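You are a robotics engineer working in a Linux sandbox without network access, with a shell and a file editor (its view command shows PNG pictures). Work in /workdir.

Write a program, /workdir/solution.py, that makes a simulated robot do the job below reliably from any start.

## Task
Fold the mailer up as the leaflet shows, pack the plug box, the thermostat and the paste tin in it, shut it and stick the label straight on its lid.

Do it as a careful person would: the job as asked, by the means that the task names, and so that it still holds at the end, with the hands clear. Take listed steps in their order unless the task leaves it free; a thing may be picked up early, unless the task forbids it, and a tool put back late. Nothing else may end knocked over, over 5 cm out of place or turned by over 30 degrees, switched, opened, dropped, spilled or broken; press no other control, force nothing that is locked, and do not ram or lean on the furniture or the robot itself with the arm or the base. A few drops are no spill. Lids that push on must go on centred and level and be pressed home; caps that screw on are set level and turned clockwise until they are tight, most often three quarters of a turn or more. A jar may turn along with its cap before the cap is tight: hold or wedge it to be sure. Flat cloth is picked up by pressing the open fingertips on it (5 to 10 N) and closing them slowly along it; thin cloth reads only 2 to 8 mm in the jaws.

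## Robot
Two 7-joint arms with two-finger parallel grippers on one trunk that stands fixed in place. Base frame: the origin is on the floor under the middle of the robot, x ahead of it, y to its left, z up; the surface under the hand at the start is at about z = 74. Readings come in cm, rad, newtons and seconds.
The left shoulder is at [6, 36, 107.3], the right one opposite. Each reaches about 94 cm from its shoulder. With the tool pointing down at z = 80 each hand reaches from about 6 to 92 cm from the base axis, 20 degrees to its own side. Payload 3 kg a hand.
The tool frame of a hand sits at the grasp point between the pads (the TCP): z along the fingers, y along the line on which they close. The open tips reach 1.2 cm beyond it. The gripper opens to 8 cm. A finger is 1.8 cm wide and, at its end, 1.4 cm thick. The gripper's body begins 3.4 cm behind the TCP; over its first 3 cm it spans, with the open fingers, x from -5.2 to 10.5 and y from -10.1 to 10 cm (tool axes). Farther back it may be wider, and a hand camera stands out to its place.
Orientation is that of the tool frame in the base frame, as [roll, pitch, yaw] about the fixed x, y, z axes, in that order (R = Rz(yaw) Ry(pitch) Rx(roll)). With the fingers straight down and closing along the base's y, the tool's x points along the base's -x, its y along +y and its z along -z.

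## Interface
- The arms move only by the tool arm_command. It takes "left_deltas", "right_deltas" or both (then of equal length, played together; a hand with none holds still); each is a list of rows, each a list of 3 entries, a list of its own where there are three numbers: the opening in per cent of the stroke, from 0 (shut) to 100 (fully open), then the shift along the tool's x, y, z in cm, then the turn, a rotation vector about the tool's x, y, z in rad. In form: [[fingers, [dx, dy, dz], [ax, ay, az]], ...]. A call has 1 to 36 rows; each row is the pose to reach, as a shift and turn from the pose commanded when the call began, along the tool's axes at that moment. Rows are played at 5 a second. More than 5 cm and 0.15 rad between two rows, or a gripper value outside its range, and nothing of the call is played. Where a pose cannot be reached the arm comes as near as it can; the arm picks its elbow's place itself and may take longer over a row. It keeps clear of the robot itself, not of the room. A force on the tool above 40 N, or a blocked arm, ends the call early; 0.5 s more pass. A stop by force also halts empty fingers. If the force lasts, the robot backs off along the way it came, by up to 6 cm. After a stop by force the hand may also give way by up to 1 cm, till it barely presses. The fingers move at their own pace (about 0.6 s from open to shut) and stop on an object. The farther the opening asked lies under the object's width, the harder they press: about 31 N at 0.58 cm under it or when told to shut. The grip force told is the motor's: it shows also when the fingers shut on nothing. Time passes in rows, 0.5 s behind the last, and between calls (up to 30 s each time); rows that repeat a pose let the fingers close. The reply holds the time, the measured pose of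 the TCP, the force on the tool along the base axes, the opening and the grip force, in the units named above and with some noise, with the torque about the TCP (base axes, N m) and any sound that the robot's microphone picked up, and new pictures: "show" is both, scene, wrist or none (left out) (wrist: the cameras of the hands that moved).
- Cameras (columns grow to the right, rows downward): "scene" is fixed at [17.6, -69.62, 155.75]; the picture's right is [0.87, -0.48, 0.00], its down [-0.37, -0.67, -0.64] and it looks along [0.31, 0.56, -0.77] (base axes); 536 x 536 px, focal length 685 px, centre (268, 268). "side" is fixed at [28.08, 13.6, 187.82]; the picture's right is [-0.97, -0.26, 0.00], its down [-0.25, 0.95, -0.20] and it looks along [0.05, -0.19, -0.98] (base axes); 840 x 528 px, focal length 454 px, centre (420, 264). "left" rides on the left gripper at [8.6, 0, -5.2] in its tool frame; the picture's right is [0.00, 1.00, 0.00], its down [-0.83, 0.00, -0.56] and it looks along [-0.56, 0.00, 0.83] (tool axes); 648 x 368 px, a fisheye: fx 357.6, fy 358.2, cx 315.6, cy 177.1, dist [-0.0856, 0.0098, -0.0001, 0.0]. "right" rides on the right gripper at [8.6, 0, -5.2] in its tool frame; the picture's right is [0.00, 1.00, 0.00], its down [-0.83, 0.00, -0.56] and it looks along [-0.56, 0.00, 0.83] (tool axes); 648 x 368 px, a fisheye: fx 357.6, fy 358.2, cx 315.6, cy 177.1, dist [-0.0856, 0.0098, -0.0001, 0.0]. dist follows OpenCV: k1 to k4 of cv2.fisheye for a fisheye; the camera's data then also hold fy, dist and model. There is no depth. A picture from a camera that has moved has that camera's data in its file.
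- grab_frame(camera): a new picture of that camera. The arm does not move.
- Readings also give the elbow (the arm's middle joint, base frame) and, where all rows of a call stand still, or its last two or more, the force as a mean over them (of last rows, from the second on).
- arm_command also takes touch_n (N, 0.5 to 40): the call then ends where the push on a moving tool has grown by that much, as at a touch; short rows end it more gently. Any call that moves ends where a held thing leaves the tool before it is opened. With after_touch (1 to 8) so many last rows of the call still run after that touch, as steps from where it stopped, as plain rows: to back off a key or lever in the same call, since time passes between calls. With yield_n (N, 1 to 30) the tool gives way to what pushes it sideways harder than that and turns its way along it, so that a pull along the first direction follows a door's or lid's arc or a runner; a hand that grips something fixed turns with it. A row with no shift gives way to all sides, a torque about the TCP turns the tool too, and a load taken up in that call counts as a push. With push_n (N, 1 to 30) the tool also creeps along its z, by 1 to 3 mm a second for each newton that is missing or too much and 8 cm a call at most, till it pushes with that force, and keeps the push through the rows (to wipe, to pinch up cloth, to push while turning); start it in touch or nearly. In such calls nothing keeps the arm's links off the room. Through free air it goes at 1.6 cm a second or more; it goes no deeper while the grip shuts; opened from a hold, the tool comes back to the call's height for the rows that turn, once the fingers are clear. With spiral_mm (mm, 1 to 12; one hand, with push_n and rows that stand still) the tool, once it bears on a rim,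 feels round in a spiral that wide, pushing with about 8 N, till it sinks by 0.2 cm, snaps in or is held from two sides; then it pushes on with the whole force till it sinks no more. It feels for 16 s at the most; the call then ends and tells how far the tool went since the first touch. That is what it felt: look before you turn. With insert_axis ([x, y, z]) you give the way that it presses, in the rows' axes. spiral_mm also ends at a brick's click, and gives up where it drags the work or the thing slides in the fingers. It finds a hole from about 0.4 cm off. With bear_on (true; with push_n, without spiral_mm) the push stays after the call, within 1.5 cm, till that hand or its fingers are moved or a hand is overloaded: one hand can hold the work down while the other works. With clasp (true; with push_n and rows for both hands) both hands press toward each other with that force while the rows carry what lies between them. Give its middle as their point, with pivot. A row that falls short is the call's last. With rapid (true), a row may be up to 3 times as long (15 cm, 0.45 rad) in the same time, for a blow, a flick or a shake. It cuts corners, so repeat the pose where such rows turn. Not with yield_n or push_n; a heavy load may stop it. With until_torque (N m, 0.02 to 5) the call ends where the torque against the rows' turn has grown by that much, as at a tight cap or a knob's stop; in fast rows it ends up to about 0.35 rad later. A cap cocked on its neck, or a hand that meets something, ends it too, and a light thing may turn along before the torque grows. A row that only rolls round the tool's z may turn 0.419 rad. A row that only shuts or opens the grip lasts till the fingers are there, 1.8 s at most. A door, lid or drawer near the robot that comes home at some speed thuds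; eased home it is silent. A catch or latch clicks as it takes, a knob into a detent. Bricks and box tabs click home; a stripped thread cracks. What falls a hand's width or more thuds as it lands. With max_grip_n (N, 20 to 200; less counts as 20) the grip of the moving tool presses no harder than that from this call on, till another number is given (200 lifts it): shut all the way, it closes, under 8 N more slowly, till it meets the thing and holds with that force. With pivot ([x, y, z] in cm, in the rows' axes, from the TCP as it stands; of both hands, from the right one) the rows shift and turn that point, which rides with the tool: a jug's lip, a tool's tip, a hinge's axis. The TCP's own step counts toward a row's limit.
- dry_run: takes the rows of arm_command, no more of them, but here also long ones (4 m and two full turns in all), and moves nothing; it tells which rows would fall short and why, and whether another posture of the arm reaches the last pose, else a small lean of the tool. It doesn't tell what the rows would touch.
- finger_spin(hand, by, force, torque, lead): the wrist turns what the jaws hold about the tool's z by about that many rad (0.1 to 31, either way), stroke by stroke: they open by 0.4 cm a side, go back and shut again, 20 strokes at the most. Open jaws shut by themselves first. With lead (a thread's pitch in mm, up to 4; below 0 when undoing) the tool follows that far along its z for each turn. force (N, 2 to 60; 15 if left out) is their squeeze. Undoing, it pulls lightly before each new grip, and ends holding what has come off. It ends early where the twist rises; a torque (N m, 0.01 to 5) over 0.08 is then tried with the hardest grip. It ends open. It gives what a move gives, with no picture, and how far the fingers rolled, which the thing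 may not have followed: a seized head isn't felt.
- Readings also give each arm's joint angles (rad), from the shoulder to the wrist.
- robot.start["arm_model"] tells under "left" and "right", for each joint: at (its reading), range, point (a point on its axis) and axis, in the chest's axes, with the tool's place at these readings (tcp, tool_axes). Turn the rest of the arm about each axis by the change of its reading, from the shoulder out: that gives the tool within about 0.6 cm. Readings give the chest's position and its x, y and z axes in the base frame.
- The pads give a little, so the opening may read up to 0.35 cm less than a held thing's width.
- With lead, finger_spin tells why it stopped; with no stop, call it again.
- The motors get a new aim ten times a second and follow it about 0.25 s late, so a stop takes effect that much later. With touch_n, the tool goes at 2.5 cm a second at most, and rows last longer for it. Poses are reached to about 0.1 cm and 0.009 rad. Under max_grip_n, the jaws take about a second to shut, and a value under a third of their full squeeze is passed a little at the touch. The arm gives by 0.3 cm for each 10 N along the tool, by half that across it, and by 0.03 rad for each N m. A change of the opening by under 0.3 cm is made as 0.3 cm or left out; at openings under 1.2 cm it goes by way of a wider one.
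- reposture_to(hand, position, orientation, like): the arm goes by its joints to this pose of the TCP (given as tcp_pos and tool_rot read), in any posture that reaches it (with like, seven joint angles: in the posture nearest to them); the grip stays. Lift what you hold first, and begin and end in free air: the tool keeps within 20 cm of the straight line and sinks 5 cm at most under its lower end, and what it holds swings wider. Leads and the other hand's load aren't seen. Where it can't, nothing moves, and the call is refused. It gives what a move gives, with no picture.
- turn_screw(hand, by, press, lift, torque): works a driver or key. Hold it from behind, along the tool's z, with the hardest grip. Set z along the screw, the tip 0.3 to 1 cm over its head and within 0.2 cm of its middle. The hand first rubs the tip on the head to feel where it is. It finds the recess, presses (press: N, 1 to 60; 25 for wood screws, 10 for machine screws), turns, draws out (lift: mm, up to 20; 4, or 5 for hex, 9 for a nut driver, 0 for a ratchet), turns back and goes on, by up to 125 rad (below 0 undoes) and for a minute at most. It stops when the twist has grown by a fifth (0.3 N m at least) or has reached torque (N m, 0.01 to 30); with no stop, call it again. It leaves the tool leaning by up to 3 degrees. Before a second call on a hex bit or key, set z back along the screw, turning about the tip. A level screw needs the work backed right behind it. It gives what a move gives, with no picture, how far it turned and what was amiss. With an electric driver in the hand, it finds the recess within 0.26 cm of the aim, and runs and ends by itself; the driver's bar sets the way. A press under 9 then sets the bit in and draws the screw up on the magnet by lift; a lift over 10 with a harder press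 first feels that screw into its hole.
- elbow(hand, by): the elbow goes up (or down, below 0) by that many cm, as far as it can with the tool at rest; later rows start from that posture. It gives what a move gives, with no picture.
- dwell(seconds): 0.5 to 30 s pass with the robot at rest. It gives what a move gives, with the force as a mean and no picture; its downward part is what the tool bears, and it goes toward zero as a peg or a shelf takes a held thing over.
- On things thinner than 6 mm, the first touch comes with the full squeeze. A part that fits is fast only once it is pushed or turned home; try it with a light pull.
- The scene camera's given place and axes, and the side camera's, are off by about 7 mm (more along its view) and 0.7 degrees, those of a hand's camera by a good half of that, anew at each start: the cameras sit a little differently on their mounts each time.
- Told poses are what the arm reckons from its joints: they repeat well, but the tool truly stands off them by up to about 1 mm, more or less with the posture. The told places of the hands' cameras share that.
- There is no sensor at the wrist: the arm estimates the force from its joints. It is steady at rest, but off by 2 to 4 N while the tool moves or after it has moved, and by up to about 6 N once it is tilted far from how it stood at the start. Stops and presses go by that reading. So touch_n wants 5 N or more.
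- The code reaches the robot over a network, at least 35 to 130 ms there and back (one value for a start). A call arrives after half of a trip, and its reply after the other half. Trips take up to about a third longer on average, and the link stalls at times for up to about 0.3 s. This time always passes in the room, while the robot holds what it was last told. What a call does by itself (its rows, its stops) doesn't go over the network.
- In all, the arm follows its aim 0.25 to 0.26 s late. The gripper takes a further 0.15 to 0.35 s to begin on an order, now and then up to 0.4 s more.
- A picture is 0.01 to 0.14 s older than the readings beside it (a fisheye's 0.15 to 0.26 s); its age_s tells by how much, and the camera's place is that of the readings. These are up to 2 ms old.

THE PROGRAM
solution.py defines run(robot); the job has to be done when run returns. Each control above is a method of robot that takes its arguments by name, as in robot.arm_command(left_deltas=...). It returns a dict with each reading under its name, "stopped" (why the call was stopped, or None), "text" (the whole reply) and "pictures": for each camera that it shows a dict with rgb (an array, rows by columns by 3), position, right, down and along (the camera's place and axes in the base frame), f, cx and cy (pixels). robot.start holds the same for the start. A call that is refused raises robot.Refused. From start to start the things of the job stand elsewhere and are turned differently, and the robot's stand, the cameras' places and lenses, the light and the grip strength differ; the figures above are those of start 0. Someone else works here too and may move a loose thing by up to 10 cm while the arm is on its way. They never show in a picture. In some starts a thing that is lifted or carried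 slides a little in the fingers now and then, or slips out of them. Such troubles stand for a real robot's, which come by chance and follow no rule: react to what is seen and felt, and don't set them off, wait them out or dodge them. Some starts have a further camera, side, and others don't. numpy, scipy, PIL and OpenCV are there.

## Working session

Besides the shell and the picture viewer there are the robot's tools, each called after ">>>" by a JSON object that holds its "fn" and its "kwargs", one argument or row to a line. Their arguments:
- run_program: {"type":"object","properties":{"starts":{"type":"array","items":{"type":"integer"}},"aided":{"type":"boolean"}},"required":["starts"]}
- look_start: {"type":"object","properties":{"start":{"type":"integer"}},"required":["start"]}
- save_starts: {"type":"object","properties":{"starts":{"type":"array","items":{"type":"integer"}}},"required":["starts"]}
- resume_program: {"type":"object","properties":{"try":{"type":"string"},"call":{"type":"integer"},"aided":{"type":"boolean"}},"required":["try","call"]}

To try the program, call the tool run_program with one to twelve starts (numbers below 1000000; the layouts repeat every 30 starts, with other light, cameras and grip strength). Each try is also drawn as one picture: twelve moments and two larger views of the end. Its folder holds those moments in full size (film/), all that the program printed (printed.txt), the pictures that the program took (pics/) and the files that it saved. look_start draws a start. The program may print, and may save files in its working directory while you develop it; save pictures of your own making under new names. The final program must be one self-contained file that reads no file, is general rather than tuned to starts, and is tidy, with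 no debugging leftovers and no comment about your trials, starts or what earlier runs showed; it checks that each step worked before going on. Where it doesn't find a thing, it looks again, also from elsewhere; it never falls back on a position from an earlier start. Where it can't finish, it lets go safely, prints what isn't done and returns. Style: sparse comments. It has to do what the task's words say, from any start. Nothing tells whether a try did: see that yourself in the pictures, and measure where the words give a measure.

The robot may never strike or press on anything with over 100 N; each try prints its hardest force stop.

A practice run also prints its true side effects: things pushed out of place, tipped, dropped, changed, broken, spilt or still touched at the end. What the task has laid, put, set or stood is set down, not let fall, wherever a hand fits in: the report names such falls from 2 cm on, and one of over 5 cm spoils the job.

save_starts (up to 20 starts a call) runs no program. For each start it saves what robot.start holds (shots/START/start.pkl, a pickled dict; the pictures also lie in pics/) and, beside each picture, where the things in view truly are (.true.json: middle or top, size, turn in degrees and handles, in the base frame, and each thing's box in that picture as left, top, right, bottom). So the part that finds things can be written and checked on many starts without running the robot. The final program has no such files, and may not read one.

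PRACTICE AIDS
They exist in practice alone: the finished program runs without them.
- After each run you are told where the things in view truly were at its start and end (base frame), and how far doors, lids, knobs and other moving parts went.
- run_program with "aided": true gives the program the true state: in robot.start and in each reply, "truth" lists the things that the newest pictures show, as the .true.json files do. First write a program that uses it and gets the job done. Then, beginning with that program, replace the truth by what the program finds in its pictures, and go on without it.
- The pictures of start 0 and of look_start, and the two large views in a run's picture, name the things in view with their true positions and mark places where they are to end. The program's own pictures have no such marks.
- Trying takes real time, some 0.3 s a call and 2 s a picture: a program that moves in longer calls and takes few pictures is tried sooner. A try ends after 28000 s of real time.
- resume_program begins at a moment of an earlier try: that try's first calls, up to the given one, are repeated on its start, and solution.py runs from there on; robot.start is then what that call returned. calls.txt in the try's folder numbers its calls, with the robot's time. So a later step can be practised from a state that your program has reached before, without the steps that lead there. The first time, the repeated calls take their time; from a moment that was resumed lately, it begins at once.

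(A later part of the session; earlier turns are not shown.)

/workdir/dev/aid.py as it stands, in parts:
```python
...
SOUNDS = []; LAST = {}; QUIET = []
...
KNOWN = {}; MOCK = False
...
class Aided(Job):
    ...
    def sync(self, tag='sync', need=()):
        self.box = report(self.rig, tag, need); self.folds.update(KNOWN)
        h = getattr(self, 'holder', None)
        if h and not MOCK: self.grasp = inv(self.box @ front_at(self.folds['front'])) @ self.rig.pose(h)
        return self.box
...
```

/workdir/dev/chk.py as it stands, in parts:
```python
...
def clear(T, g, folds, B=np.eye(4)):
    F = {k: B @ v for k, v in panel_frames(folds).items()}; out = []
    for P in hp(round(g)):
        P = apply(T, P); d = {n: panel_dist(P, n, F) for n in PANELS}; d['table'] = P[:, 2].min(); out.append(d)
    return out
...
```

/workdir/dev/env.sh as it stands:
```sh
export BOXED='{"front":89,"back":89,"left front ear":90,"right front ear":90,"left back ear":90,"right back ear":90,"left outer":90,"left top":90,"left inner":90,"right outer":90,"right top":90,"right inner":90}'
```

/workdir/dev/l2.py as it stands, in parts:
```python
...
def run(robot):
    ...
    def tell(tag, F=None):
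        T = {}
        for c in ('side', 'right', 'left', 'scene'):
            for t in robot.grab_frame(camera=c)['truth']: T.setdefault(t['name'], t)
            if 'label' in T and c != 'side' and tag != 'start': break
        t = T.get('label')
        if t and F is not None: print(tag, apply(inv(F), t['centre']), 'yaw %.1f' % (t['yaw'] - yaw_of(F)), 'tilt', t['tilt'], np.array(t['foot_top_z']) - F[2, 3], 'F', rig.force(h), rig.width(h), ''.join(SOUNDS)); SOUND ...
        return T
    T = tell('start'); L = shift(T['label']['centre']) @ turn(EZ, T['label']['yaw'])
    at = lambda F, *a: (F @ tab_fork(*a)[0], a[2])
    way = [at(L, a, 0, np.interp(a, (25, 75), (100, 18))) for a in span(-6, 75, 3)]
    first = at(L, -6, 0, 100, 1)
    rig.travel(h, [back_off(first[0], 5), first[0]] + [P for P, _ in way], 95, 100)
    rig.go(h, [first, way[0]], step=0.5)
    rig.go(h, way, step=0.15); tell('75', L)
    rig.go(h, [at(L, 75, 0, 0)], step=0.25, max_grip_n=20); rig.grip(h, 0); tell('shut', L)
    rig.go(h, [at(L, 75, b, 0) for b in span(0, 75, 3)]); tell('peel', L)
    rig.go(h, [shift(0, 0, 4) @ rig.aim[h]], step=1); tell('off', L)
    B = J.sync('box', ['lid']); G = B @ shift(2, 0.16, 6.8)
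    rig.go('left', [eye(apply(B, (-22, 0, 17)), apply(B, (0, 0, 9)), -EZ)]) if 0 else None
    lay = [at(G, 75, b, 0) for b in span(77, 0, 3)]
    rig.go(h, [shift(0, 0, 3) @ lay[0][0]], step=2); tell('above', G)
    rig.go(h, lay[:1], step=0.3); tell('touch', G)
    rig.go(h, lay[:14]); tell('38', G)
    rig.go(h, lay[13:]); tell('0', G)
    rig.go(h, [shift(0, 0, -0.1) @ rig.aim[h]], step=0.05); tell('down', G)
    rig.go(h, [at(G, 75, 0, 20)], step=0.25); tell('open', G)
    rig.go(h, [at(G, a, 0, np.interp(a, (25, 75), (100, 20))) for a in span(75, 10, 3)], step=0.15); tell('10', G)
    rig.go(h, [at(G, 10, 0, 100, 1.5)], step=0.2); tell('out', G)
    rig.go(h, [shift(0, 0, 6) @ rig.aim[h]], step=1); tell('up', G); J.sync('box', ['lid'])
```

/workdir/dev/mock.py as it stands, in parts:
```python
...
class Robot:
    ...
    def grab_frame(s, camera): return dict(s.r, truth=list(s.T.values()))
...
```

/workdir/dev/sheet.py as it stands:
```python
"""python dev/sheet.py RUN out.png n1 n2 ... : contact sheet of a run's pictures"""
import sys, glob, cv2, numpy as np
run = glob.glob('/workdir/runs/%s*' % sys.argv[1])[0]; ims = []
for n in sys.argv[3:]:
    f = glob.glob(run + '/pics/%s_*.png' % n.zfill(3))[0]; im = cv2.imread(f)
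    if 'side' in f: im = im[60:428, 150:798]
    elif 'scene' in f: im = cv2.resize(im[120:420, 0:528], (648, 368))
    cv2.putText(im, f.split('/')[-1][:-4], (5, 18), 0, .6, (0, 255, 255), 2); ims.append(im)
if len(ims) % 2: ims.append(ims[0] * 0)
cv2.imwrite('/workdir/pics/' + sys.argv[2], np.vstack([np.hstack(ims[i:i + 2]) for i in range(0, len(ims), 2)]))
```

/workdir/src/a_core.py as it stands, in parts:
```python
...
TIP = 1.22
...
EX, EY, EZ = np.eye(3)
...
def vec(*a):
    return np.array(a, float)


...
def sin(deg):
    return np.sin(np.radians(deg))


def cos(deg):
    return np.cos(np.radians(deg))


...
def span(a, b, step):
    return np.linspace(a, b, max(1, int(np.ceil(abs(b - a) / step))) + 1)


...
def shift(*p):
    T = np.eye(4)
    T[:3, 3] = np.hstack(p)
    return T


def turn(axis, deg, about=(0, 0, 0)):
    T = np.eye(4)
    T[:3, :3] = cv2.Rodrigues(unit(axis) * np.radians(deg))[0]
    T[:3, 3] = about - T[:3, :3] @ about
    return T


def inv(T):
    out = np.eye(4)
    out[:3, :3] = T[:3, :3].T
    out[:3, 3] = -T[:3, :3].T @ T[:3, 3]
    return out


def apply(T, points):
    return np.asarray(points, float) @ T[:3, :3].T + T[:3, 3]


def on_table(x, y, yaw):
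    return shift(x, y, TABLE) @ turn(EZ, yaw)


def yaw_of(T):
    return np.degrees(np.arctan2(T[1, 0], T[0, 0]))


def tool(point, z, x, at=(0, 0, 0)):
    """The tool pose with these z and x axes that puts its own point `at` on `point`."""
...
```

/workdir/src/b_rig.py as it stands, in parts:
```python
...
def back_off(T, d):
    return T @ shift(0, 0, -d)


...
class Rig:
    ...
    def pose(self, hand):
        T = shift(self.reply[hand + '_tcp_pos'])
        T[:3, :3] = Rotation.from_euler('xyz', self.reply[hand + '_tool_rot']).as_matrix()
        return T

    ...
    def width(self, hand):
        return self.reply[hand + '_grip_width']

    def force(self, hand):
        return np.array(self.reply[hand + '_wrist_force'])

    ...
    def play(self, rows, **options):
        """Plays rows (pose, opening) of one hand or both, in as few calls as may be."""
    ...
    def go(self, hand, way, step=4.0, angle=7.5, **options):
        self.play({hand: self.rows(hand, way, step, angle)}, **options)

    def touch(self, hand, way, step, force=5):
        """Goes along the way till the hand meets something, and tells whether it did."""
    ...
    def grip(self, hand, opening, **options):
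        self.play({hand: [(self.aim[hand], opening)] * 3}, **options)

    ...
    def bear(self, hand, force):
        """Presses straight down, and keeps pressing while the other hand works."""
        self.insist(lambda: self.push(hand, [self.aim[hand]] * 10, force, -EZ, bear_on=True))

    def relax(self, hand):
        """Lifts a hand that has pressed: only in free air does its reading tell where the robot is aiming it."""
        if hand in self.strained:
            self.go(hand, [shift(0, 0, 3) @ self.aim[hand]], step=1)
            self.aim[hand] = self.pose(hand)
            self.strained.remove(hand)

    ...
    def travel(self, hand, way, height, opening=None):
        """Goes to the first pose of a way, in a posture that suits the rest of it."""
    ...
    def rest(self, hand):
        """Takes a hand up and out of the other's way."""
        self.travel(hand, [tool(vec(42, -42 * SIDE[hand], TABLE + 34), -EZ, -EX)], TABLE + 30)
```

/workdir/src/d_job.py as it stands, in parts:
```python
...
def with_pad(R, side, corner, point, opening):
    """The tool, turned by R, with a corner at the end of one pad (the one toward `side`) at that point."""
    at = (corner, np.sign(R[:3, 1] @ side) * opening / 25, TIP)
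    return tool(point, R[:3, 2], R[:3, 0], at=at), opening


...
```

>>> {"fn": "resume_program", "kwargs": {
  "try": "078_start15",
  "call": 438,
  "aided": true
}}

```text
start 15: the program crashed; ended at 844 s after 24 calls; force stops 0; side effects: order label is still touched; picture: runs/080_start15/film.png
truly, at the start (base frame, cm): mailer middle [54.0, -5.3, 74.1], turned -83.0 degrees; plug box middle [47.8, 32.7, 74.9], turned -22.0 degrees; mailer inside top [54.4, -5.3, 74.3], turned -83.0 degrees; thermostat middle [82.0, 23.6, 76.2], turned 160.0 degrees; paste tin middle [58.5, 25.8, 75.2], turned 167.0 degrees; label middle [64.7, -35.7, 81.5], turned -121.0 degrees; label feeder middle [66.9, -37.0, 77.7], turned -121.0 degrees; mailer left inner wall middle [51.6, 14.3, 74.1], turned to 0.0 degrees (shut 90.0, open 0.0); mailer right inner wall middle [56.4, -24.9, 74.1], turned to 0.0 degrees (shut 90.0, open 0.0); mailer right wall top middle [56.0, -21.4, 74.1], turned to 0.0 degrees (shut 90.0, open 0.0); mailer right outer wall middle [55.5, -17.8, 74.1], turned to 0.0 degrees (shut 90.0, open 0.0); mailer right back ear middle [64.6, -15.9, 74.1], turned to 0.0 degrees (shut 90.0, open 0.0); mailer left wall top middle [52.1, 10.8, 74.1], turned to 0.0 degrees (shut 90.0, open 0.0); mailer left outer wall middle [52.5, 7.2, 74.1], turned to 0.0 degrees (shut 90.0, open 0.0); mailer right front ear middle [46.2, -18.1, 74.1], turned to -0.0 degrees (shut 90.0, open 0.0); mailer right lid wing middle [73.9, -13.6, 74.1], turned to 0.0 degrees (shut 90.0, open 0.0)
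truly, at the end (base frame, cm): label middle [68.1, -37.9, 91.0], turned -121.0 degrees; label feeder middle [66.9, -37.0, 77.7], turned -121.0 degrees; leaflet middle [94.3, -12.0, 87.3], turned -101.0 degrees; mailer left wall top middle [53.5, 16.0, 80.6], turned to 91.4 degrees (shut 90.0, open 0.0); mailer right wall top middle [52.3, -2.0, 80.6], turned to 91.4 degrees (shut 90.0, open 0.0); mailer left outer wall middle [53.5, 16.3, 77.4], turned to 89.6 degrees (shut 90.0, open 0.0); mailer left lid wing middle [53.5, 15.2, 78.1], turned to 89.1 degrees (shut 90.0, open 0.0); mailer left inner wall middle [53.5, 15.6, 77.4], turned to 87.9 degrees (shut 90.0, open 0.0); mailer right outer wall middle [52.2, -2.4, 77.4], turned to 89.6 degrees (shut 90.0, open 0.0); mailer right inner wall middle [52.3, -1.6, 77.4], turned to 88.0 degrees (shut 90.0, open 0.0); mailer right lid wing middle [52.4, -1.3, 78.1], turned to 89.1 degrees (shut 90.0, open 0.0)
truly, parts that move: mailer left inner wall turns from 90 (shut) to 0 (open) degrees: 0 at the start, 0 to 87.9 on the way, 87.9 at the end; mailer right inner wall turns from 90 (shut) to 0 (open) degrees: 0 at the start, 0 to 88 on the way, 88 at the end; mailer right wall top turns from 90 (shut) to 0 (open) degrees: 0 at the start, 0 to 91.4 on the way, 91.4 at the end; mailer right outer wall turns from 90 (shut) to 0 (open) degrees: 0 at the start, 0 to 89.6 on the way, 89.6 at the end; mailer right back ear turns from 90 (shut) to 0 (open) degrees: 0 at the start, 0 to 0 on the way, 0 at the end; mailer left wall top turns from 90 (shut) to 0 (open) degrees: 0 at the start, 0 to 91.4 on the way, 91.4 at the end; mailer left outer wall turns from 90 (shut) to 0 (open) degrees: 0 at the start, 0 to 89.6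 on the way, 89.6 at the end; mailer right front ear turns from 90 (shut) to 0 (open) degrees: -0 at the start, -0 to -0 on the way, -0 at the end
75 [0.07 1.44 1.9 ] yaw 0.0 tilt 0 [0.  3.8] F [-1.1  1.8  1.7] 1.45 
shut [0.07 1.44 1.9 ] yaw 0.0 tilt 0 [0.  3.7] F [-2.9  3.3  2.8] 0.05 
peel [0.07 3.77 5.5 ] yaw 0.0 tilt 93 [ 0.  11.1] F [-1.6  1.3 -0.5] 0.05 
off [0.05 4.   9.5 ] yaw 0.0 tilt 78 [ 3.9 15.1] F [-1.8  2.4 -0.6] 0.05 
Traceback (most recent call last):
  File "solution.py", line 1025, in run
    B = J.sync('box', ['lid']); G = B @ shift(2, 0.16, 6.8)
  File "solution.py", line 983, in sync
    self.box = report(self.rig, tag, need); self.folds.update(KNOWN)
               ~~~~~~^^^^^^^^^^^^^^^^^^^^^
  File "solution.py", line 964, in report
    T = truth(rig, cams, need); B = true_box(T); f = true_folds(T); KNOWN.update(f)
                                    ~~~~~~~~^^^
  File "solution.py", line 955, in true_box
    m = T['mailer']; yaw = m['yaw']; v = 0
        ~^^^^^^^^^^
KeyError: 'mailer'
```

```bash
cd /workdir; python - <<'E'
s=open('dev/l2.py').read()
s=s.replace("    T = tell('start');","    B = J.sync('box', ['lid'])\n    T = tell('start');").replace("    B = J.sync('box', ['lid']); G =","    G =")
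s=s.replace("; tell('75', L)","").replace("; tell('shut', L)","").replace("; tell('peel', L)","")
open('dev/l2.py','w').write(s)
E
./mk l2
```

```text
(no output)
```

>>> {"fn": "resume_program", "kwargs": {
  "try": "078_start15",
  "call": 438,
  "aided": true
}}

```text
start 15: the program crashed; ended at 817 s after 4 calls; force stops 0; side effects: none; picture: runs/081_start15/film.png
truly, at the start (base frame, cm): mailer middle [54.0, -5.3, 74.1], turned -83.0 degrees; plug box middle [47.8, 32.7, 74.9], turned -22.0 degrees; mailer inside top [54.4, -5.3, 74.3], turned -83.0 degrees; thermostat middle [82.0, 23.6, 76.2], turned 160.0 degrees; paste tin middle [58.5, 25.8, 75.2], turned 167.0 degrees; label middle [64.7, -35.7, 81.5], turned -121.0 degrees; label feeder middle [66.9, -37.0, 77.7], turned -121.0 degrees; mailer left inner wall middle [51.6, 14.3, 74.1], turned to 0.0 degrees (shut 90.0, open 0.0); mailer right inner wall middle [56.4, -24.9, 74.1], turned to 0.0 degrees (shut 90.0, open 0.0); mailer right wall top middle [56.0, -21.4, 74.1], turned to 0.0 degrees (shut 90.0, open 0.0); mailer right outer wall middle [55.5, -17.8, 74.1], turned to 0.0 degrees (shut 90.0, open 0.0); mailer right back ear middle [64.6, -15.9, 74.1], turned to 0.0 degrees (shut 90.0, open 0.0); mailer left wall top middle [52.1, 10.8, 74.1], turned to 0.0 degrees (shut 90.0, open 0.0); mailer left outer wall middle [52.5, 7.2, 74.1], turned to 0.0 degrees (shut 90.0, open 0.0); mailer right front ear middle [46.2, -18.1, 74.1], turned to -0.0 degrees (shut 90.0, open 0.0); mailer right lid wing middle [73.9, -13.6, 74.1], turned to 0.0 degrees (shut 90.0, open 0.0)
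truly, at the end (base frame, cm): label middle [64.7, -35.7, 81.5], turned -121.0 degrees; mailer left wall top middle [53.5, 16.0, 80.6], turned to 91.4 degrees (shut 90.0, open 0.0); label feeder middle [66.9, -37.0, 77.7], turned -121.0 degrees; mailer left outer wall middle [53.5, 16.3, 77.4], turned to 89.6 degrees (shut 90.0, open 0.0); mailer left lid wing middle [53.5, 15.2, 78.1], turned to 89.1 degrees (shut 90.0, open 0.0); mailer left inner wall middle [53.5, 15.6, 77.4], turned to 87.9 degrees (shut 90.0, open 0.0)
truly, parts that move: mailer left inner wall turns from 90 (shut) to 0 (open) degrees: 0 at the start, 0 to 87.9 on the way, 87.9 at the end; mailer right inner wall turns from 90 (shut) to 0 (open) degrees: 0 at the start, 0 to 0 on the way, 0 at the end; mailer right wall top turns from 90 (shut) to 0 (open) degrees: 0 at the start, 0 to 0 on the way, 0 at the end; mailer right outer wall turns from 90 (shut) to 0 (open) degrees: 0 at the start, 0 to 0 on the way, 0 at the end; mailer right back ear turns from 90 (shut) to 0 (open) degrees: 0 at the start, 0 to 0 on the way, 0 at the end; mailer left wall top turns from 90 (shut) to 0 (open) degrees: 0 at the start, 0 to 91.4 on the way, 91.4 at the end; mailer left outer wall turns from 90 (shut) to 0 (open) degrees: 0 at the start, 0 to 89.6 on the way, 89.6 at the end; mailer right front ear turns from 90 (shut) to 0 (open) degrees: -0 at the start, -0 to -0 on the way, -0 at the end
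Traceback (most recent call last):
  File "solution.py", line 1015, in run
    B = J.sync('box', ['lid'])
  File "solution.py", line 983, in sync
    self.box = report(self.rig, tag, need); self.folds.update(KNOWN)
               ~~~~~~^^^^^^^^^^^^^^^^^^^^^
  File "solution.py", line 964, in report
    T = truth(rig, cams, need); B = true_box(T); f = true_folds(T); KNOWN.update(f)
                                    ~~~~~~~~^^^
  File "solution.py", line 955, in true_box
    m = T['mailer']; yaw = m['yaw']; v = 0
        ~^^^^^^^^^^
KeyError: 'mailer'
```

```bash
cd /workdir; python - <<'E'
s=open('dev/l2.py').read()
s=s.replace("    B = J.sync('box', ['lid'])\n","    B = J.box = on_table(52.85, 6.95, -93.9)\n").replace("; J.sync('box', ['lid'])","")
open('dev/l2.py','w').write(s)
E
./mk l2
```

```text
(no output)
```

>>> {"fn": "resume_program", "kwargs": {
  "try": "078_start15",
  "call": 438,
  "aided": true
}}

```text
start 15: the program ran to its end; ended at 872 s after 41 calls; force stops 0; side effects: none; picture: runs/082_start15/film.png
truly, at the start (base frame, cm): mailer middle [54.0, -5.3, 74.1], turned -83.0 degrees; plug box middle [47.8, 32.7, 74.9], turned -22.0 degrees; mailer inside top [54.4, -5.3, 74.3], turned -83.0 degrees; thermostat middle [82.0, 23.6, 76.2], turned 160.0 degrees; paste tin middle [58.5, 25.8, 75.2], turned 167.0 degrees; label middle [64.7, -35.7, 81.5], turned -121.0 degrees; label feeder middle [66.9, -37.0, 77.7], turned -121.0 degrees; mailer left inner wall middle [51.6, 14.3, 74.1], turned to 0.0 degrees (shut 90.0, open 0.0); mailer right inner wall middle [56.4, -24.9, 74.1], turned to 0.0 degrees (shut 90.0, open 0.0); mailer right wall top middle [56.0, -21.4, 74.1], turned to 0.0 degrees (shut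 90.0, open 0.0); mailer right outer wall middle [55.5, -17.8, 74.1], turned to 0.0 degrees (shut 90.0, open 0.0); mailer right back ear middle [64.6, -15.9, 74.1], turned to 0.0 degrees (shut 90.0, open 0.0); mailer left wall top middle [52.1, 10.8, 74.1], turned to 0.0 degrees (shut 90.0, open 0.0); mailer left outer wall middle [52.5, 7.2, 74.1], turned to 0.0 degrees (shut 90.0, open 0.0); mailer right front ear middle [46.2, -18.1, 74.1], turned to -0.0 degrees (shut 90.0, open 0.0); mailer right lid wing middle [73.9, -13.6, 74.1], turned to 0.0 degrees (shut 90.0, open 0.0)
truly, at the end (base frame, cm): mailer middle [52.6, 6.9, 74.1], turned -95.0 degrees; label middle [50.6, 5.1, 80.8], turned -92.0 degrees; mailer lid middle [52.7, 6.8, 80.6], turned to 90.1 degrees (shut 90.0, open 0.0); mailer right wall top middle [51.9, -2.1, 80.6], turned to 91.4 degrees (shut 90.0, open 0.0); mailer tuck flap middle [46.8, 7.4, 77.6], turned to 89.5 degrees (shut 90.0, open 0.0); mailer front wall middle [46.5, 7.4, 77.4], turned to 89.2 degrees (shut 90.0, open 0.0); mailer right lid wing middle [52.0, -1.4, 78.1], turned to 89.0 degrees (shut 90.0, open 0.0); mailer right front ear middle [48.4, -1.8, 77.3], turned to 89.5 degrees (shut 90.0, open 0.0); mailer right inner wall middle [51.9, -1.8, 77.4], turned to 88.0 degrees (shut 90.0, open 0.0); mailer right outer wall middle [51.8, -2.5, 77.4], turned to 89.6 degrees (shut 90.0, open 0.0); mailer left wall top middle [53.4, 15.8, 80.6], turned to 91.4 degrees (shut 90.0, open 0.0); mailer back wall middle [58.7, 6.3, 77.4], turned to 90.7 degrees (shut 90.0, open 0.0); mailer left lid wing middle [53.4, 15.1, 78.1], turned to 89.0 degrees (shut 90.0, open 0.0); mailer left inner wall middle [53.4, 15.5, 77.4],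 turned to 87.9 degrees (shut 90.0, open 0.0); mailer left outer wall middle [53.4, 16.2, 77.4], turned to 89.6 degrees (shut 90.0, open 0.0)
truly, parts that move: mailer left inner wall turns from 90 (shut) to 0 (open) degrees: 0 at the start, 0 to 87.9 on the way, 87.9 at the end; mailer right inner wall turns from 90 (shut) to 0 (open) degrees: 0 at the start, 0 to 88 on the way, 88 at the end; mailer right wall top turns from 90 (shut) to 0 (open) degrees: 0 at the start, 0 to 91.4 on the way, 91.4 at the end; mailer right outer wall turns from 90 (shut) to 0 (open) degrees: 0 at the start, 0 to 89.6 on the way, 89.6 at the end; mailer right back ear turns from 90 (shut) to 0 (open) degrees: 0 at the start, 0 to 0 on the way, 0 at the end; mailer left wall top turns from 90 (shut) to 0 (open) degrees: 0 at the start, 0 to 91.4 on the way, 91.4 at the end; mailer left outer wall turns from 90 (shut) to 0 (open) degrees: 0 at the start, 0 to 89.6 on the way, 89.6 at the end; mailer right front ear turns from 90 (shut) to 0 (open) degrees: -0 at the start, -0 to 89.5 on the way, 89.5 at the end
off [ 0.12  3.69 11.1 ] yaw 0.0 tilt 78 [ 5.5 16.6] F [-1.3  1.6  0.1] 0.05 
above [ 0.18  3.85 10.1 ] yaw -0.1 tilt 78 [ 4.6 15.7] F [-1.6  1.3  0.3] 0.05 
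touch [0.09 3.74 7.1 ] yaw -0.1 tilt 78 [ 1.5 12.6] F [-1.2  2.   1.2] 0.05 
38 [0.18 0.94 5.  ] yaw -0.1 tilt 52 [-0.1 10. ] F [-1.8  1.1  0.6] 0.05 
0 [0.09 0.73 2.6 ] yaw -0.1 tilt 25 [-0.1  5.2] F [-1.   0.4  0.4] 0.05 
down [0.09 0.83 2.5 ] yaw -0.1 tilt 24 [-0.1  5.1] F [-0.7  0.2  0.7] 0.05 
open [0.18 0.94 2.3 ] yaw -0.1 tilt 24 [-0.1  4.7] F [-2.  -0.1 -0.1] 1.66 
10 [ 0.05 -1.57  1.1 ] yaw 1.9 tilt 12 [-0.1  2.3] F [-0.4 -1.8  7. ] 7.94 
out [-0.01 -2.18  0.8 ] yaw 1.9 tilt 8 [0.  1.7] F [-1.3  1.9  1.8] 8.0 
up [-0.   -2.28  0.  ] yaw 1.9 tilt 3 [-0.2  0.1] F [-1.1  2.3  1.8] 8.0
```

```bash
cd /workdir; ls runs/082*/pics | grep png | tr '\n' ' '; ls runs/080*/pics | grep png | tr '\n' ' '; tail -42 runs/082*/calls.txt | grep -v grab;  tail -25 runs/080*/calls.txt | grep -v grab
```

```text
508_side.png 509_right.png 510_left.png 511_scene.png 520_side.png 521_right.png 523_side.png 524_right.png 526_side.png 527_right.png 529_side.png 530_right.png 532_side.png 533_right.png 535_side.png 536_right.png 539_side.png 540_right.png 542_side.png 543_right.png 545_side.png 546_right.png 548_side.png 549_right.png 508_side.png 509_right.png 510_left.png 511_scene.png 516_side.png 517_right.png 520_side.png 521_right.png 523_side.png 524_right.png 526_side.png 527_right.png 528_side.png 529_scene.png 530_left.png 531_right.png 438 817.0 s arm_command
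443 820.9 s arm_command
444 823.8 s arm_command
445 832.3 s arm_command
446 833.5 s arm_command
447 834.6 s arm_command
448 835.8 s arm_command
449 841.6 s arm_command
450 843.0 s arm_command
453 848.1 s arm_command
456 850.9 s arm_command
459 854.5 s arm_command
462 858.0 s arm_command
465 859.2 s arm_command
468 860.7 s arm_command
471 867.1 s arm_command
474 869.5 s arm_command
477 871.5 s arm_command
438 817.0 s arm_command
443 820.7 s arm_command
444 823.7 s arm_command
445 832.1 s arm_command
446 833.5 s arm_command
449 834.8 s arm_command
450 836.0 s arm_command
453 842.0 s arm_command
456 843.5 s arm_command
```

```bash
cd /workdir; python dev/sheet.py 080 b.png 517 521 524 527; python dev/sheet.py 082 a.png 521 530 533 540 543 549; python -c "
import cv2,numpy as np
cv2.imwrite('pics/a.png',np.vstack([cv2.imread('pics/b.png'),cv2.imread('pics/a.png')]))"
```

```text
(no output)
```

View /workdir/pics/a.png

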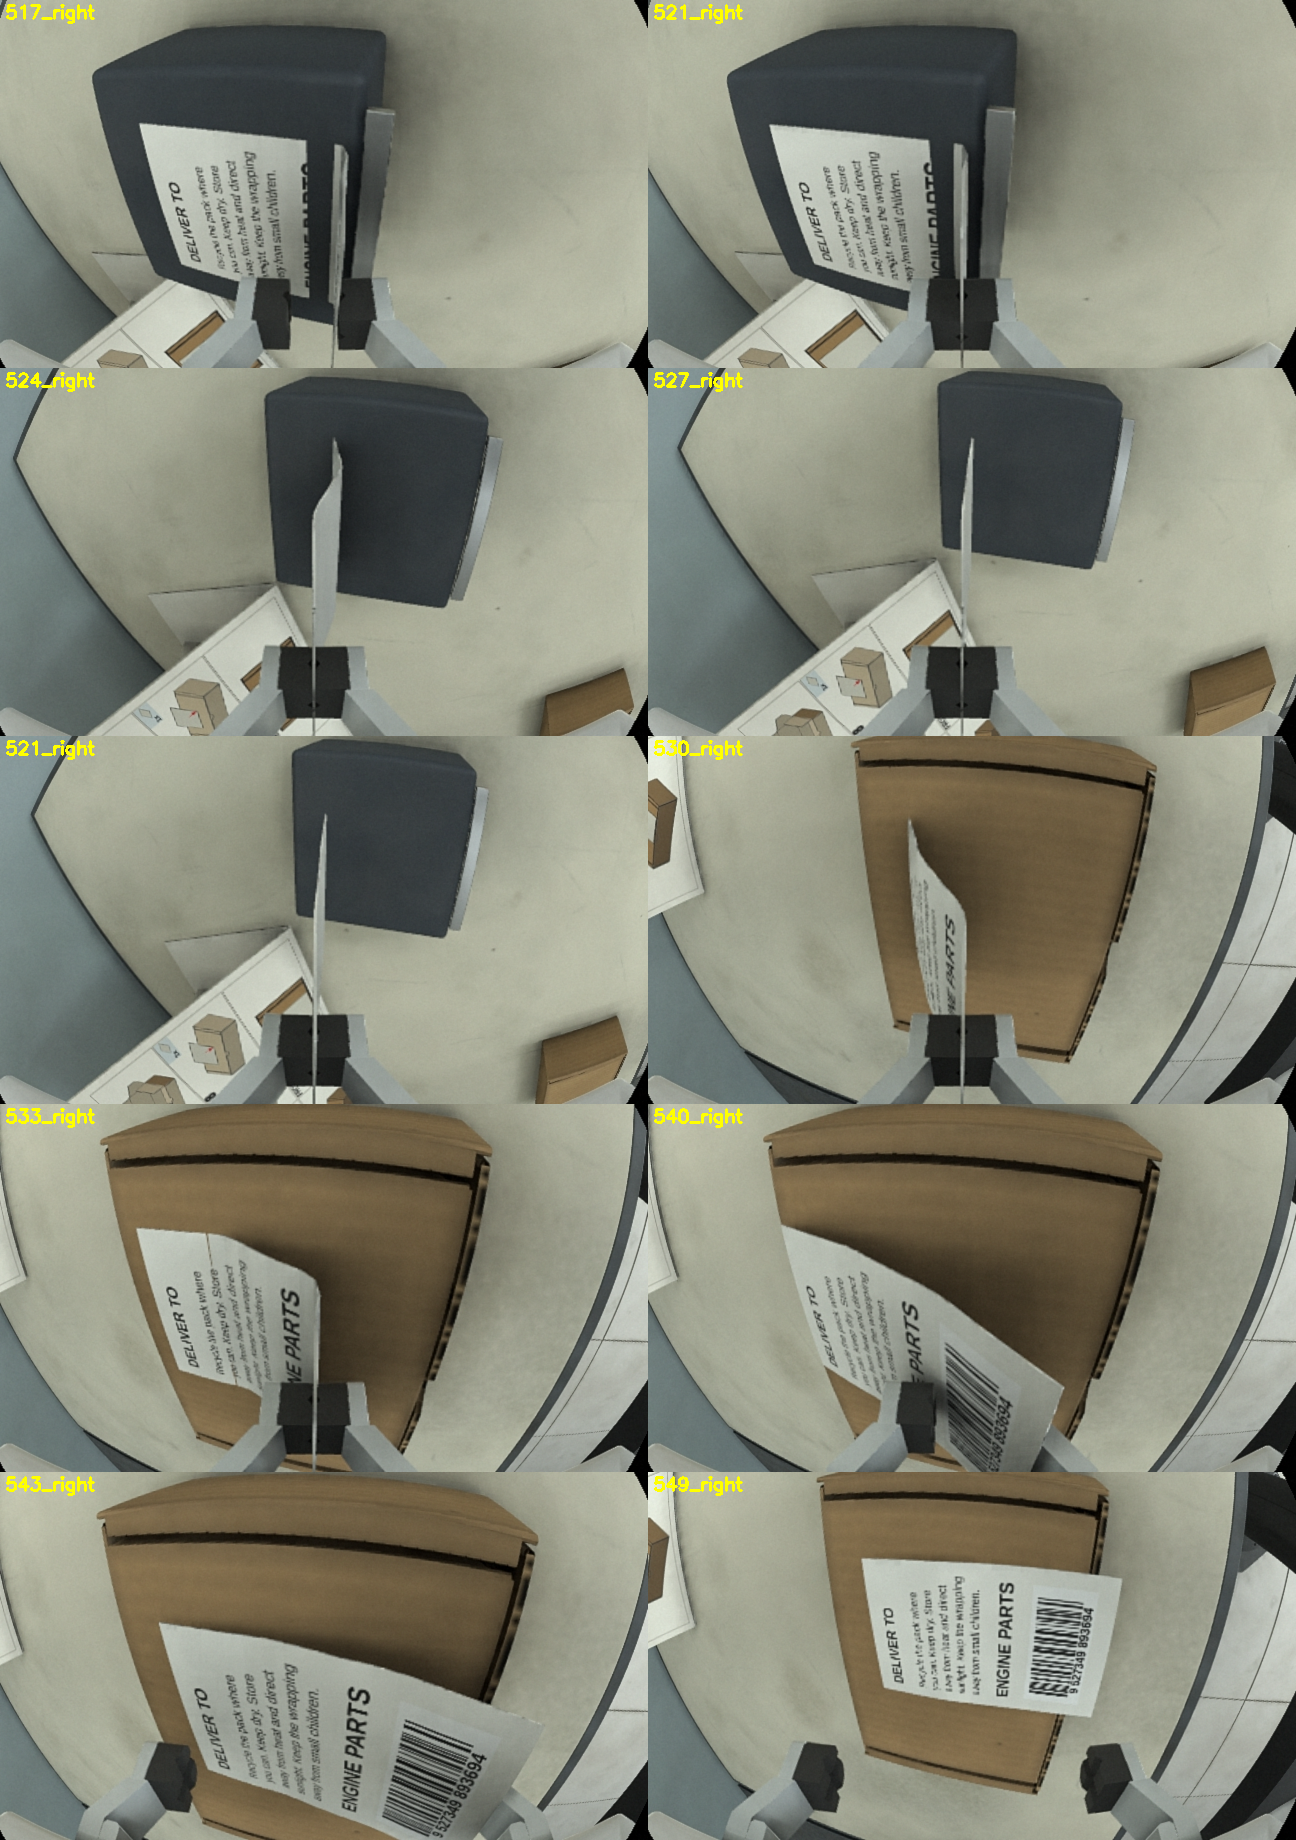

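```bash
cd /workdir; cat > dev/l2.py <<'E'

TAB, LABEL = 3.8, 11.4
def tab_fork(tab, main, opening, out=0):
    z = vec(0, cos(75), -sin(75))
    edge = vec(2.4, LABEL / 2 - (LABEL - TAB) * cos(main) - TAB * cos(tab) - out, (LABEL - TAB) * sin(main) + TAB * sin(tab))
    return with_pad(tool(vec(0, 0, 0), z, EX), -EY, 0, edge + np.interp(tab, (0, 60), (0.8, 1.7)) * z, opening)

def run(robot):
    J = Aided(robot); rig = J.rig; h = 'right'
    def tell(tag, F=None, cams=('right', 'side', 'left', 'scene')):
        T = {}
        for c in cams:
            for t in robot.grab_frame(camera=c)['truth']: T.setdefault(t['name'], t)
            if 'label' in T and tag != 'start': break
        t = T.get('label')
        if t and F is not None: print(tag, apply(inv(F), t['centre']), 'yaw %.1f' % (t['yaw'] - yaw_of(F)), 'tilt', t['tilt'], np.array(t['foot_top_z']) - F[2, 3], 'F', rig.force(h), rig.width(h), rig.reply['right_grasp_force'], ''.join(SOUNDS)); SOUNDS.clear()
        return T
    B = J.box = on_table(52.85, 6.95, -93.9)
    if MOCK: J.folds.update(KNOWN, lid=90, tuck=90, **{'left wing': 90, 'right wing': 90}); rig.rest('left'); rig.rest('right')
    T = tell('start'); L = shift(T['label']['centre']) @ turn(EZ, T['label']['yaw'])
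    at = lambda F, *a: (F @ tab_fork(*a)[0], a[2])
    way = [at(L, a, 0, np.interp(a, (25, 75), (100, 18))) for a in span(-6, 75, 3)]
    first = at(L, -6, 0, 100, 1)
    rig.travel(h, [back_off(first[0], 5), first[0]] + [P for P, _ in way], 95, 100)
    rig.go(h, [first, way[0]], step=0.5)
    rig.go(h, way, step=0.15)
    rig.play({h: [at(L, 75, 0, 0)] * 8}, max_grip_n=20); tell('shut', L)
    rig.go(h, [at(L, 75, b, 0) for b in span(0, 30, 3)]); tell('peel', L)
    rig.go(h, [shift(0, 0, 9) @ at(L, 75, 40, 0)[0]], step=0.5); tell('off', L)
    G = B @ shift(2, 0.16, 6.8)
    lay = [at(G, 75, b, 0) for b in span(50, 0, 3)]
    top = shift(B[:3, :3] @ vec(0, 1, 0)) @ at(G, 75, 77, 0)[0]
    rig.go(h, [shift(0, 0, 3) @ top], step=2); tell('above', G)
    rig.go(h, [top], step=0.5); tell('touch', G)
    rig.go(h, lay[:1], step=0.3); tell('50', G)
    rig.go(h, lay[:12]); tell('18', G)
    rig.go(h, lay[11:16]); tell('6', G)
    P = B @ tool(vec(-0.6, 4.2, 6.8), vec(sin(30), 0, -cos(30)), -EX, at=(0.9, 0, TIP))
    rig.travel('left', [shift(B[:3, :3] @ vec(-12, 0, 8)) @ P, shift(0, 0, 1) @ P], 92, 0)
    rig.go('left', [shift(0, 0, 1) @ P], step=1.5); tell('near', G, ('left',))
    print(rig.touch('left', [shift(0, 0, -0.8) @ P], 0.1), apply(inv(B) @ rig.pose('left'), (0.9, 0, TIP)))
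    rig.bear('left', 8); tell('pinned', G, ('left',)); print(apply(inv(B) @ rig.pose('left'), (0.9, 0, TIP)), rig.force('left'))
    rig.go(h, [at(G, 75, 6, 25)], step=0.25); tell('open', G)
    rig.go(h, [shift(B[:3, :3] @ vec(0, -1.5, 1)) @ rig.aim[h]], step=0.2); tell('out', G)
    rig.go(h, [shift(B[:3, :3] @ vec(0, -2, 5)) @ rig.aim[h]], step=0.5); tell('up', G)
    rig.rest(h); rig.relax('left'); tell('end', G, ('left',))
E
. dev/env.sh; FOLDS=$BOXED ./mk l2 15
```

```text
  mock: call 4 ['run'] r:feeder -1.5
  mock: call 5 ['run'] r:feeder -1.5
  mock: call 17 ['run'] hands -0.3 arms -0.5
  mock: call 18 ['run'] hands -0.3 arms -0.5
  mock: call 19 ['run', 'bear'] hands 0.1 arms -0.5
  mock: call 20 ['run'] hands 0.2 arms -1.2
  mock: call 21 ['run'] hands 0.3 arms -1.1
  mock: call 22 ['run'] hands 1.0 arms -0.4
  mock: call 23 ['rest', 'travel'] arms -1.3
mock ok 24 calls 56 s
```

```bash
cd /workdir; . dev/env.sh; for a in "150 35" "165 38" "180 38" "135 35"; do set -- $a; sed -i "s/^    P = B @ .*/    d = vec(cos($1), sin($1), 0); P = B @ tool(vec(-0.7, 4.2, 6.8), -d * sin($2) - EZ * cos($2), d, at=(0.9, 0, TIP))/" dev/l2.py; echo $a; FOLDS=$BOXED ./mk l2 15 | tail -n +3; done
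```

```text
150 35
  mock: call 17 ['run'] hands 1.0
  mock: call 18 ['run'] hands 1.1
  mock: call 19 ['run', 'bear'] hands 1.4
  mock: call 20 ['run'] hands 1.4
  mock: call 21 ['run'] hands 1.4
  mock: call 23 ['rest', 'travel'] arms 1.8
mock ok 24 calls 57 s
165 38
  mock: call 17 ['run'] hands 1.0
  mock: call 18 ['run'] hands 1.1
  mock: call 19 ['run', 'bear'] hands 1.4
  mock: call 20 ['run'] hands 1.4
  mock: call 21 ['run'] hands 1.4
  mock: call 23 ['rest', 'travel'] arms 1.8
mock ok 24 calls 57 s
180 38
  mock: call 17 ['run'] hands 1.0
  mock: call 18 ['run'] hands 1.1
  mock: call 19 ['run', 'bear'] hands 1.4
  mock: call 20 ['run'] hands 1.4
  mock: call 21 ['run'] hands 1.4
  mock: call 23 ['rest', 'travel'] arms 1.8
mock ok 24 calls 57 s
135 35
  mock: call 17 ['run'] hands 1.0
  mock: call 18 ['run'] hands 1.1
  mock: call 19 ['run', 'bear'] hands 1.4
  mock: call 20 ['run'] hands 1.4
  mock: call 21 ['run'] hands 1.4
  mock: call 23 ['rest', 'travel'] arms 1.8
mock ok 24 calls 57 s
```

```bash
cd /workdir; . dev/env.sh; set -- 150 35; sed -i "s/^    d = vec(cos.*/    d = vec(cos($1), sin($1), 0); P = B @ tool(vec(-0.7, 4.2, 6.8), -d * sin($2) - EZ * cos($2), d, at=(0.9, 0, TIP))/" dev/l2.py; grep -n "d = vec(cos" dev/l2.py; FOLDS=$BOXED ./mk l2 15 | tail -n 1
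```

```text
38:    d = vec(cos(150), sin(150), 0); P = B @ tool(vec(-0.7, 4.2, 6.8), -d * sin(35) - EZ * cos(35), d, at=(0.9, 0, TIP))
mock ok 24 calls 57 s
```

>>> {"fn": "resume_program", "kwargs": {
  "try": "078_start15",
  "call": 438,
  "aided": true
}}

```text
start 15: the program ran to its end; ended at 886 s after 40 calls; force stops 0; side effects: order label is still touched; picture: runs/083_start15/film.png
truly, at the start (base frame, cm): mailer middle [54.0, -5.3, 74.1], turned -83.0 degrees; plug box middle [47.8, 32.7, 74.9], turned -22.0 degrees; mailer inside top [54.4, -5.3, 74.3], turned -83.0 degrees; thermostat middle [82.0, 23.6, 76.2], turned 160.0 degrees; paste tin middle [58.5, 25.8, 75.2], turned 167.0 degrees; label middle [64.7, -35.7, 81.5], turned -121.0 degrees; label feeder middle [66.9, -37.0, 77.7], turned -121.0 degrees; mailer left inner wall middle [51.6, 14.3, 74.1], turned to 0.0 degrees (shut 90.0, open 0.0); mailer right inner wall middle [56.4, -24.9, 74.1], turned to 0.0 degrees (shut 90.0, open 0.0); mailer right wall top middle [56.0, -21.4, 74.1], turned to 0.0 degrees (shut 90.0, open 0.0); mailer right outer wall middle [55.5, -17.8, 74.1], turned to 0.0 degrees (shut 90.0, open 0.0); mailer right back ear middle [64.6, -15.9, 74.1], turned to 0.0 degrees (shut 90.0, open 0.0); mailer left wall top middle [52.1, 10.8, 74.1], turned to 0.0 degrees (shut 90.0, open 0.0); mailer left outer wall middle [52.5, 7.2, 74.1], turned to 0.0 degrees (shut 90.0, open 0.0); mailer right front ear middle [46.2, -18.1, 74.1], turned to -0.0 degrees (shut 90.0, open 0.0); mailer right lid wing middle [73.9, -13.6, 74.1], turned to 0.0 degrees (shut 90.0, open 0.0)
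truly, at the end (base frame, cm): mailer middle [52.9, 7.0, 74.1], turned -94.0 degrees; label middle [42.0, -41.4, 103.2], turned 178.0 degrees; mailer lid middle [53.0, 7.0, 80.4], turned to 91.5 degrees (shut 90.0, open 0.0); mailer back wall middle [59.0, 6.5, 77.4], turned to 90.7 degrees (shut 90.0, open 0.0); mailer left wall top middle [53.5, 16.0, 80.6], turned to 91.4 degrees (shut 90.0, open 0.0); mailer left lid wing middle [53.6, 15.2, 78.0], turned to 89.1 degrees (shut 90.0, open 0.0); mailer right wall top middle [52.3, -2.0, 80.6], turned to 91.4 degrees (shut 90.0, open 0.0); mailer left back ear middle [56.9, 15.7, 77.2], turned to 89.6 degrees (shut 90.0, open 0.0); mailer left inner wall middle [53.5, 15.6, 77.4], turned to 88.0 degrees (shut 90.0, open 0.0); mailer right lid wing middle [52.4, -1.3, 78.0], turned to 89.1 degrees (shut 90.0, open 0.0); mailer left outer wall middle [53.5, 16.3, 77.4], turned to 89.6 degrees (shut 90.0, open 0.0); mailer tuck flap middle [47.1, 7.4, 77.3], turned to 88.1 degrees (shut 90.0, open 0.0); mailer right inner wall middle [52.3, -1.7, 77.4], turned to 88.0 degrees (shut 90.0, open 0.0); mailer front wall middle [46.7, 7.4, 77.4], turned to 89.5 degrees (shut 90.0, open 0.0); mailer right outer wall middle [52.3, -2.4, 77.4], turned to 89.6 degrees (shut 90.0, open 0.0); label feeder middle [66.9, -37.0, 77.7], turned -121.0 degrees
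truly, parts that move: mailer left inner wall turns from 90 (shut) to 0 (open) degrees: 0 at the start, 0 to 88 on the way, 88 at the end; mailer right inner wall turns from 90 (shut) to 0 (open) degrees: 0 at the start, 0 to 88 on the way, 88 at the end; mailer right wall top turns from 90 (shut) to 0 (open) degrees: 0 at the start, 0 to 91.4 on the way, 91.4 at the end; mailer right outer wall turns from 90 (shut) to 0 (open) degrees: 0 at the start, 0 to 89.6 on the way, 89.6 at the end; mailer right back ear turns from 90 (shut) to 0 (open) degrees: 0 at the start, 0 to 0 on the way, 0 at the end; mailer left wall top turns from 90 (shut) to 0 (open) degrees: 0 at the start, 0 to 91.4 on the way, 91.4 at the end; mailer left outer wall turns from 90 (shut) to 0 (open) degrees: 0 at the start, 0 to 89.6 on the way, 89.6 at the end; mailer right front ear turns from 90 (shut) to 0 (open) degrees: -0 at the start, -0 to 89.5 on the way, 89.5 at the end
shut [-0.03  1.03  2.5 ] yaw -1.0 tilt 20 [0. 5.] F [-0.8  0.1  1.6] 0.06 0.1 
peel [0.05 1.08 4.4 ] yaw -1.0 tilt 51 [0.  8.8] F [-3.1  1.2  1.2] 0.06 0.1 
off [ 1.97  0.02 12.4 ] yaw -4.0 tilt 79 [ 5.9 19. ] F [-1.1  1.3 -1. ] 0.06 0.1 
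above [2.6  5.12 8.9 ] yaw -7.1 tilt 78 [ 2.2 15.5] F [-2.9  1.8  2.2] 0.06 0.1 
touch [2.6  5.12 5.9 ] yaw -7.1 tilt 79 [-0.8 12.5] F [-1.6  2.1  2.1] 0.06 0.0 
50 [2.55 2.91 5.2 ] yaw -10.1 tilt 58 [-0.4 10.9] F [-0.1  1.   2.1] 0.06 0.0 
18 [1.94 1.66 3.7 ] yaw -11.1 tilt 36 [-0.1  7.4] F [-0.2  2.2 -0.2] 0.07 0.6 
6 [1.44 1.53 2.9 ] yaw -10.1 tilt 24 [-0.2  5.9] F [-1.   1.   0.2] 0.07 0.7 
near [1.25 1.41 2.9 ] yaw -9.1 tilt 23 [-0.1  5.9] F [-2.4  1.1  1. ] 0.07 0.2 
True [-0.65  4.14  6.77]
pinned [1.25 1.41 2.9 ] yaw -9.1 tilt 24 [-0.2  5.9] F [-2.1  1.1  0.9] 0.07 0.9 
[-0.67  4.16  6.7 ] [-3.2 -0.9  7.7]
open [1.42 1.83 2.5 ] yaw -12.1 tilt 28 [-0.4  5.4] F [-3.3  2.1  0. ] 2.03 0.1 
out [1.82 0.35 3.1 ] yaw -18.1 tilt 30 [-0.1  6.4] F [-1.3  0.8 -0.7] 2.03 0.0 
up [ 2.02 -3.95  5.8 ] yaw -11.1 tilt 66 [-0.3 11.9] F [-1.5  1.8  0.8] 2.03 0.1 
end [46.98 -7.7  22.4 ] yaw 271.9 tilt 86 [15.6 29.1] F [-1.4  2.8  0.8] 2.03 0.1
```

```bash
cd /workdir; python - <<'E'
s=open('dev/l2.py').read()
s=s.replace("rig.play({h: [at(L, 75, 0, 0)] * 8}, max_grip_n=20); tell('shut', L)","rig.go(h, [at(L, 75, 0, 0)], step=0.25, max_grip_n=200); rig.grip(h, 0); tell('shut', L)")
open('dev/l2.py','w').write(s)
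E
./mk l2
```

```text
(no output)
```

>>> {"fn": "resume_program", "kwargs": {
  "try": "078_start15",
  "call": 438,
  "aided": true
}}

```text
start 15: the program ran to its end; ended at 887 s after 41 calls; force stops 0; side effects: none; picture: runs/084_start15/film.png
truly, at the start (base frame, cm): mailer middle [54.0, -5.3, 74.1], turned -83.0 degrees; plug box middle [47.8, 32.7, 74.9], turned -22.0 degrees; mailer inside top [54.4, -5.3, 74.3], turned -83.0 degrees; thermostat middle [82.0, 23.6, 76.2], turned 160.0 degrees; paste tin middle [58.5, 25.8, 75.2], turned 167.0 degrees; label middle [64.7, -35.7, 81.5], turned -121.0 degrees; label feeder middle [66.9, -37.0, 77.7], turned -121.0 degrees; mailer left inner wall middle [51.6, 14.3, 74.1], turned to 0.0 degrees (shut 90.0, open 0.0); mailer right inner wall middle [56.4, -24.9, 74.1], turned to 0.0 degrees (shut 90.0, open 0.0); mailer right wall top middle [56.0, -21.4, 74.1], turned to 0.0 degrees (shut 90.0, open 0.0); mailer right outer wall middle [55.5, -17.8, 74.1], turned to 0.0 degrees (shut 90.0, open 0.0); mailer right back ear middle [64.6, -15.9, 74.1], turned to 0.0 degrees (shut 90.0, open 0.0); mailer left wall top middle [52.1, 10.8, 74.1], turned to 0.0 degrees (shut 90.0, open 0.0); mailer left outer wall middle [52.5, 7.2, 74.1], turned to 0.0 degrees (shut 90.0, open 0.0); mailer right front ear middle [46.2, -18.1, 74.1], turned to -0.0 degrees (shut 90.0, open 0.0); mailer right lid wing middle [73.9, -13.6, 74.1], turned to 0.0 degrees (shut 90.0, open 0.0)
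truly, at the end (base frame, cm): mailer middle [52.9, 7.0, 74.1], turned -94.0 degrees; label middle [51.8, 4.8, 80.6], turned -91.0 degrees; mailer lid middle [53.0, 7.0, 80.4], turned to 91.5 degrees (shut 90.0, open 0.0); mailer back wall middle [59.0, 6.6, 77.4], turned to 90.7 degrees (shut 90.0, open 0.0); mailer left wall top middle [53.5, 16.0, 80.6], turned to 91.4 degrees (shut 90.0, open 0.0); mailer left lid wing middle [53.6, 15.2, 78.0], turned to 89.1 degrees (shut 90.0, open 0.0); mailer right wall top middle [52.3, -2.0, 80.6], turned to 91.4 degrees (shut 90.0, open 0.0); mailer left back ear middle [56.9, 15.7, 77.2], turned to 89.6 degrees (shut 90.0, open 0.0); mailer left inner wall middle [53.5, 15.6, 77.4], turned to 88.0 degrees (shut 90.0, open 0.0); mailer right lid wing middle [52.4, -1.3, 78.0], turned to 89.1 degrees (shut 90.0, open 0.0); mailer left outer wall middle [53.5, 16.3, 77.4], turned to 89.6 degrees (shut 90.0, open 0.0); mailer right inner wall middle [52.3, -1.6, 77.4], turned to 88.0 degrees (shut 90.0, open 0.0); mailer tuck flap middle [47.0, 7.4, 77.3], turned to 88.1 degrees (shut 90.0, open 0.0); mailer front wall middle [46.7, 7.4, 77.4], turned to 89.5 degrees (shut 90.0, open 0.0); mailer right outer wall middle [52.2, -2.4, 77.4], turned to 89.6 degrees (shut 90.0, open 0.0); label feeder middle [66.9, -37.0, 77.7], turned -121.0 degrees
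truly, parts that move: mailer left inner wall turns from 90 (shut) to 0 (open) degrees: 0 at the start, 0 to 88 on the way, 88 at the end; mailer right inner wall turns from 90 (shut) to 0 (open) degrees: 0 at the start, 0 to 88 on the way, 88 at the end; mailer right wall top turns from 90 (shut) to 0 (open) degrees: 0 at the start, 0 to 91.4 on the way, 91.4 at the end; mailer right outer wall turns from 90 (shut) to 0 (open) degrees: 0 at the start, 0 to 89.6 on the way, 89.6 at the end; mailer right back ear turns from 90 (shut) to 0 (open) degrees: 0 at the start, 0 to 0 on the way, 0 at the end; mailer left wall top turns from 90 (shut) to 0 (open) degrees: 0 at the start, 0 to 91.4 on the way, 91.4 at the end; mailer left outer wall turns from 90 (shut) to 0 (open) degrees: 0 at the start, 0 to 89.6 on the way, 89.6 at the end; mailer right front ear turns from 90 (shut) to 0 (open) degrees: -0 at the start, -0 to 89.5 on the way, 89.5 at the end
shut [0.07 0.86 2.7 ] yaw 0.0 tilt 26 [0.  5.4] F [0.  1.4 2.1] 0.04 28.4 
peel [0.07 0.86 4.6 ] yaw -1.0 tilt 55 [0.  9.2] F [-2.9  1.3  0.6] 0.04 28.2 
off [ 0.26 -0.43 13.6 ] yaw 4.0 tilt 78 [ 8.  19.2] F [-1.7  2.3 -0.6] 0.04 28.1 
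above [ 0.23  4.65 10.1 ] yaw 3.9 tilt 77 [ 4.5 15.7] F [-2.1 -0.3  0. ] 0.04 28.5 
touch [0.23 4.65 7.1 ] yaw 3.9 tilt 79 [ 1.5 12.7] F [-1.3  1.6  1.9] 0.04 27.9 
50 [0.21 0.54 5.6 ] yaw 1.9 tilt 79 [ 0.  11.1] F [-0.1  0.1  1.5] 0.04 27.5 
18 [0.01 0.53 3.8 ] yaw 3.9 tilt 44 [-0.1  7.6] F [-1.2  0.9  1.2] 0.04 27.6 
6 [0.11 0.53 3.  ] yaw 3.9 tilt 34 [0.  6.1] F [-2.1  1.7  1.5] 0.04 28.1 
near [0.1  0.63 3.  ] yaw 2.9 tilt 34 [0.  6.1] F [-0.8  0.6  1.5] 0.04 27.9 
True [-0.59  4.17  6.84]
pinned [0.1  0.63 3.  ] yaw 2.9 tilt 37 [0.  6.1] F [ 1.7  1.6 -0.3] 0.04 28.3 
[-0.58  4.18  6.8 ] [-2.7 -1.3  7.4]
open [0.11 0.44 2.9 ] yaw 2.9 tilt 44 [-0.2  5.9] F [-1.4  1.2  1.5] 2.04 0.2 
out [0.13 0.14 2.5 ] yaw 2.9 tilt 35 [-0.2  5.3] F [-1.   0.9 -0.2] 2.04 0.2 
up [ 0.22 -1.06 -0.2 ] yaw 2.9 tilt 2 [-0.4  0. ] F [-1.1  0.7  1.2] 2.04 0.1 
end [ 0.22 -1.06 -0.2 ] yaw 2.9 tilt 2 [-0.3  0. ] F [-1.6  2.5  0.9] 2.04 0.1
```

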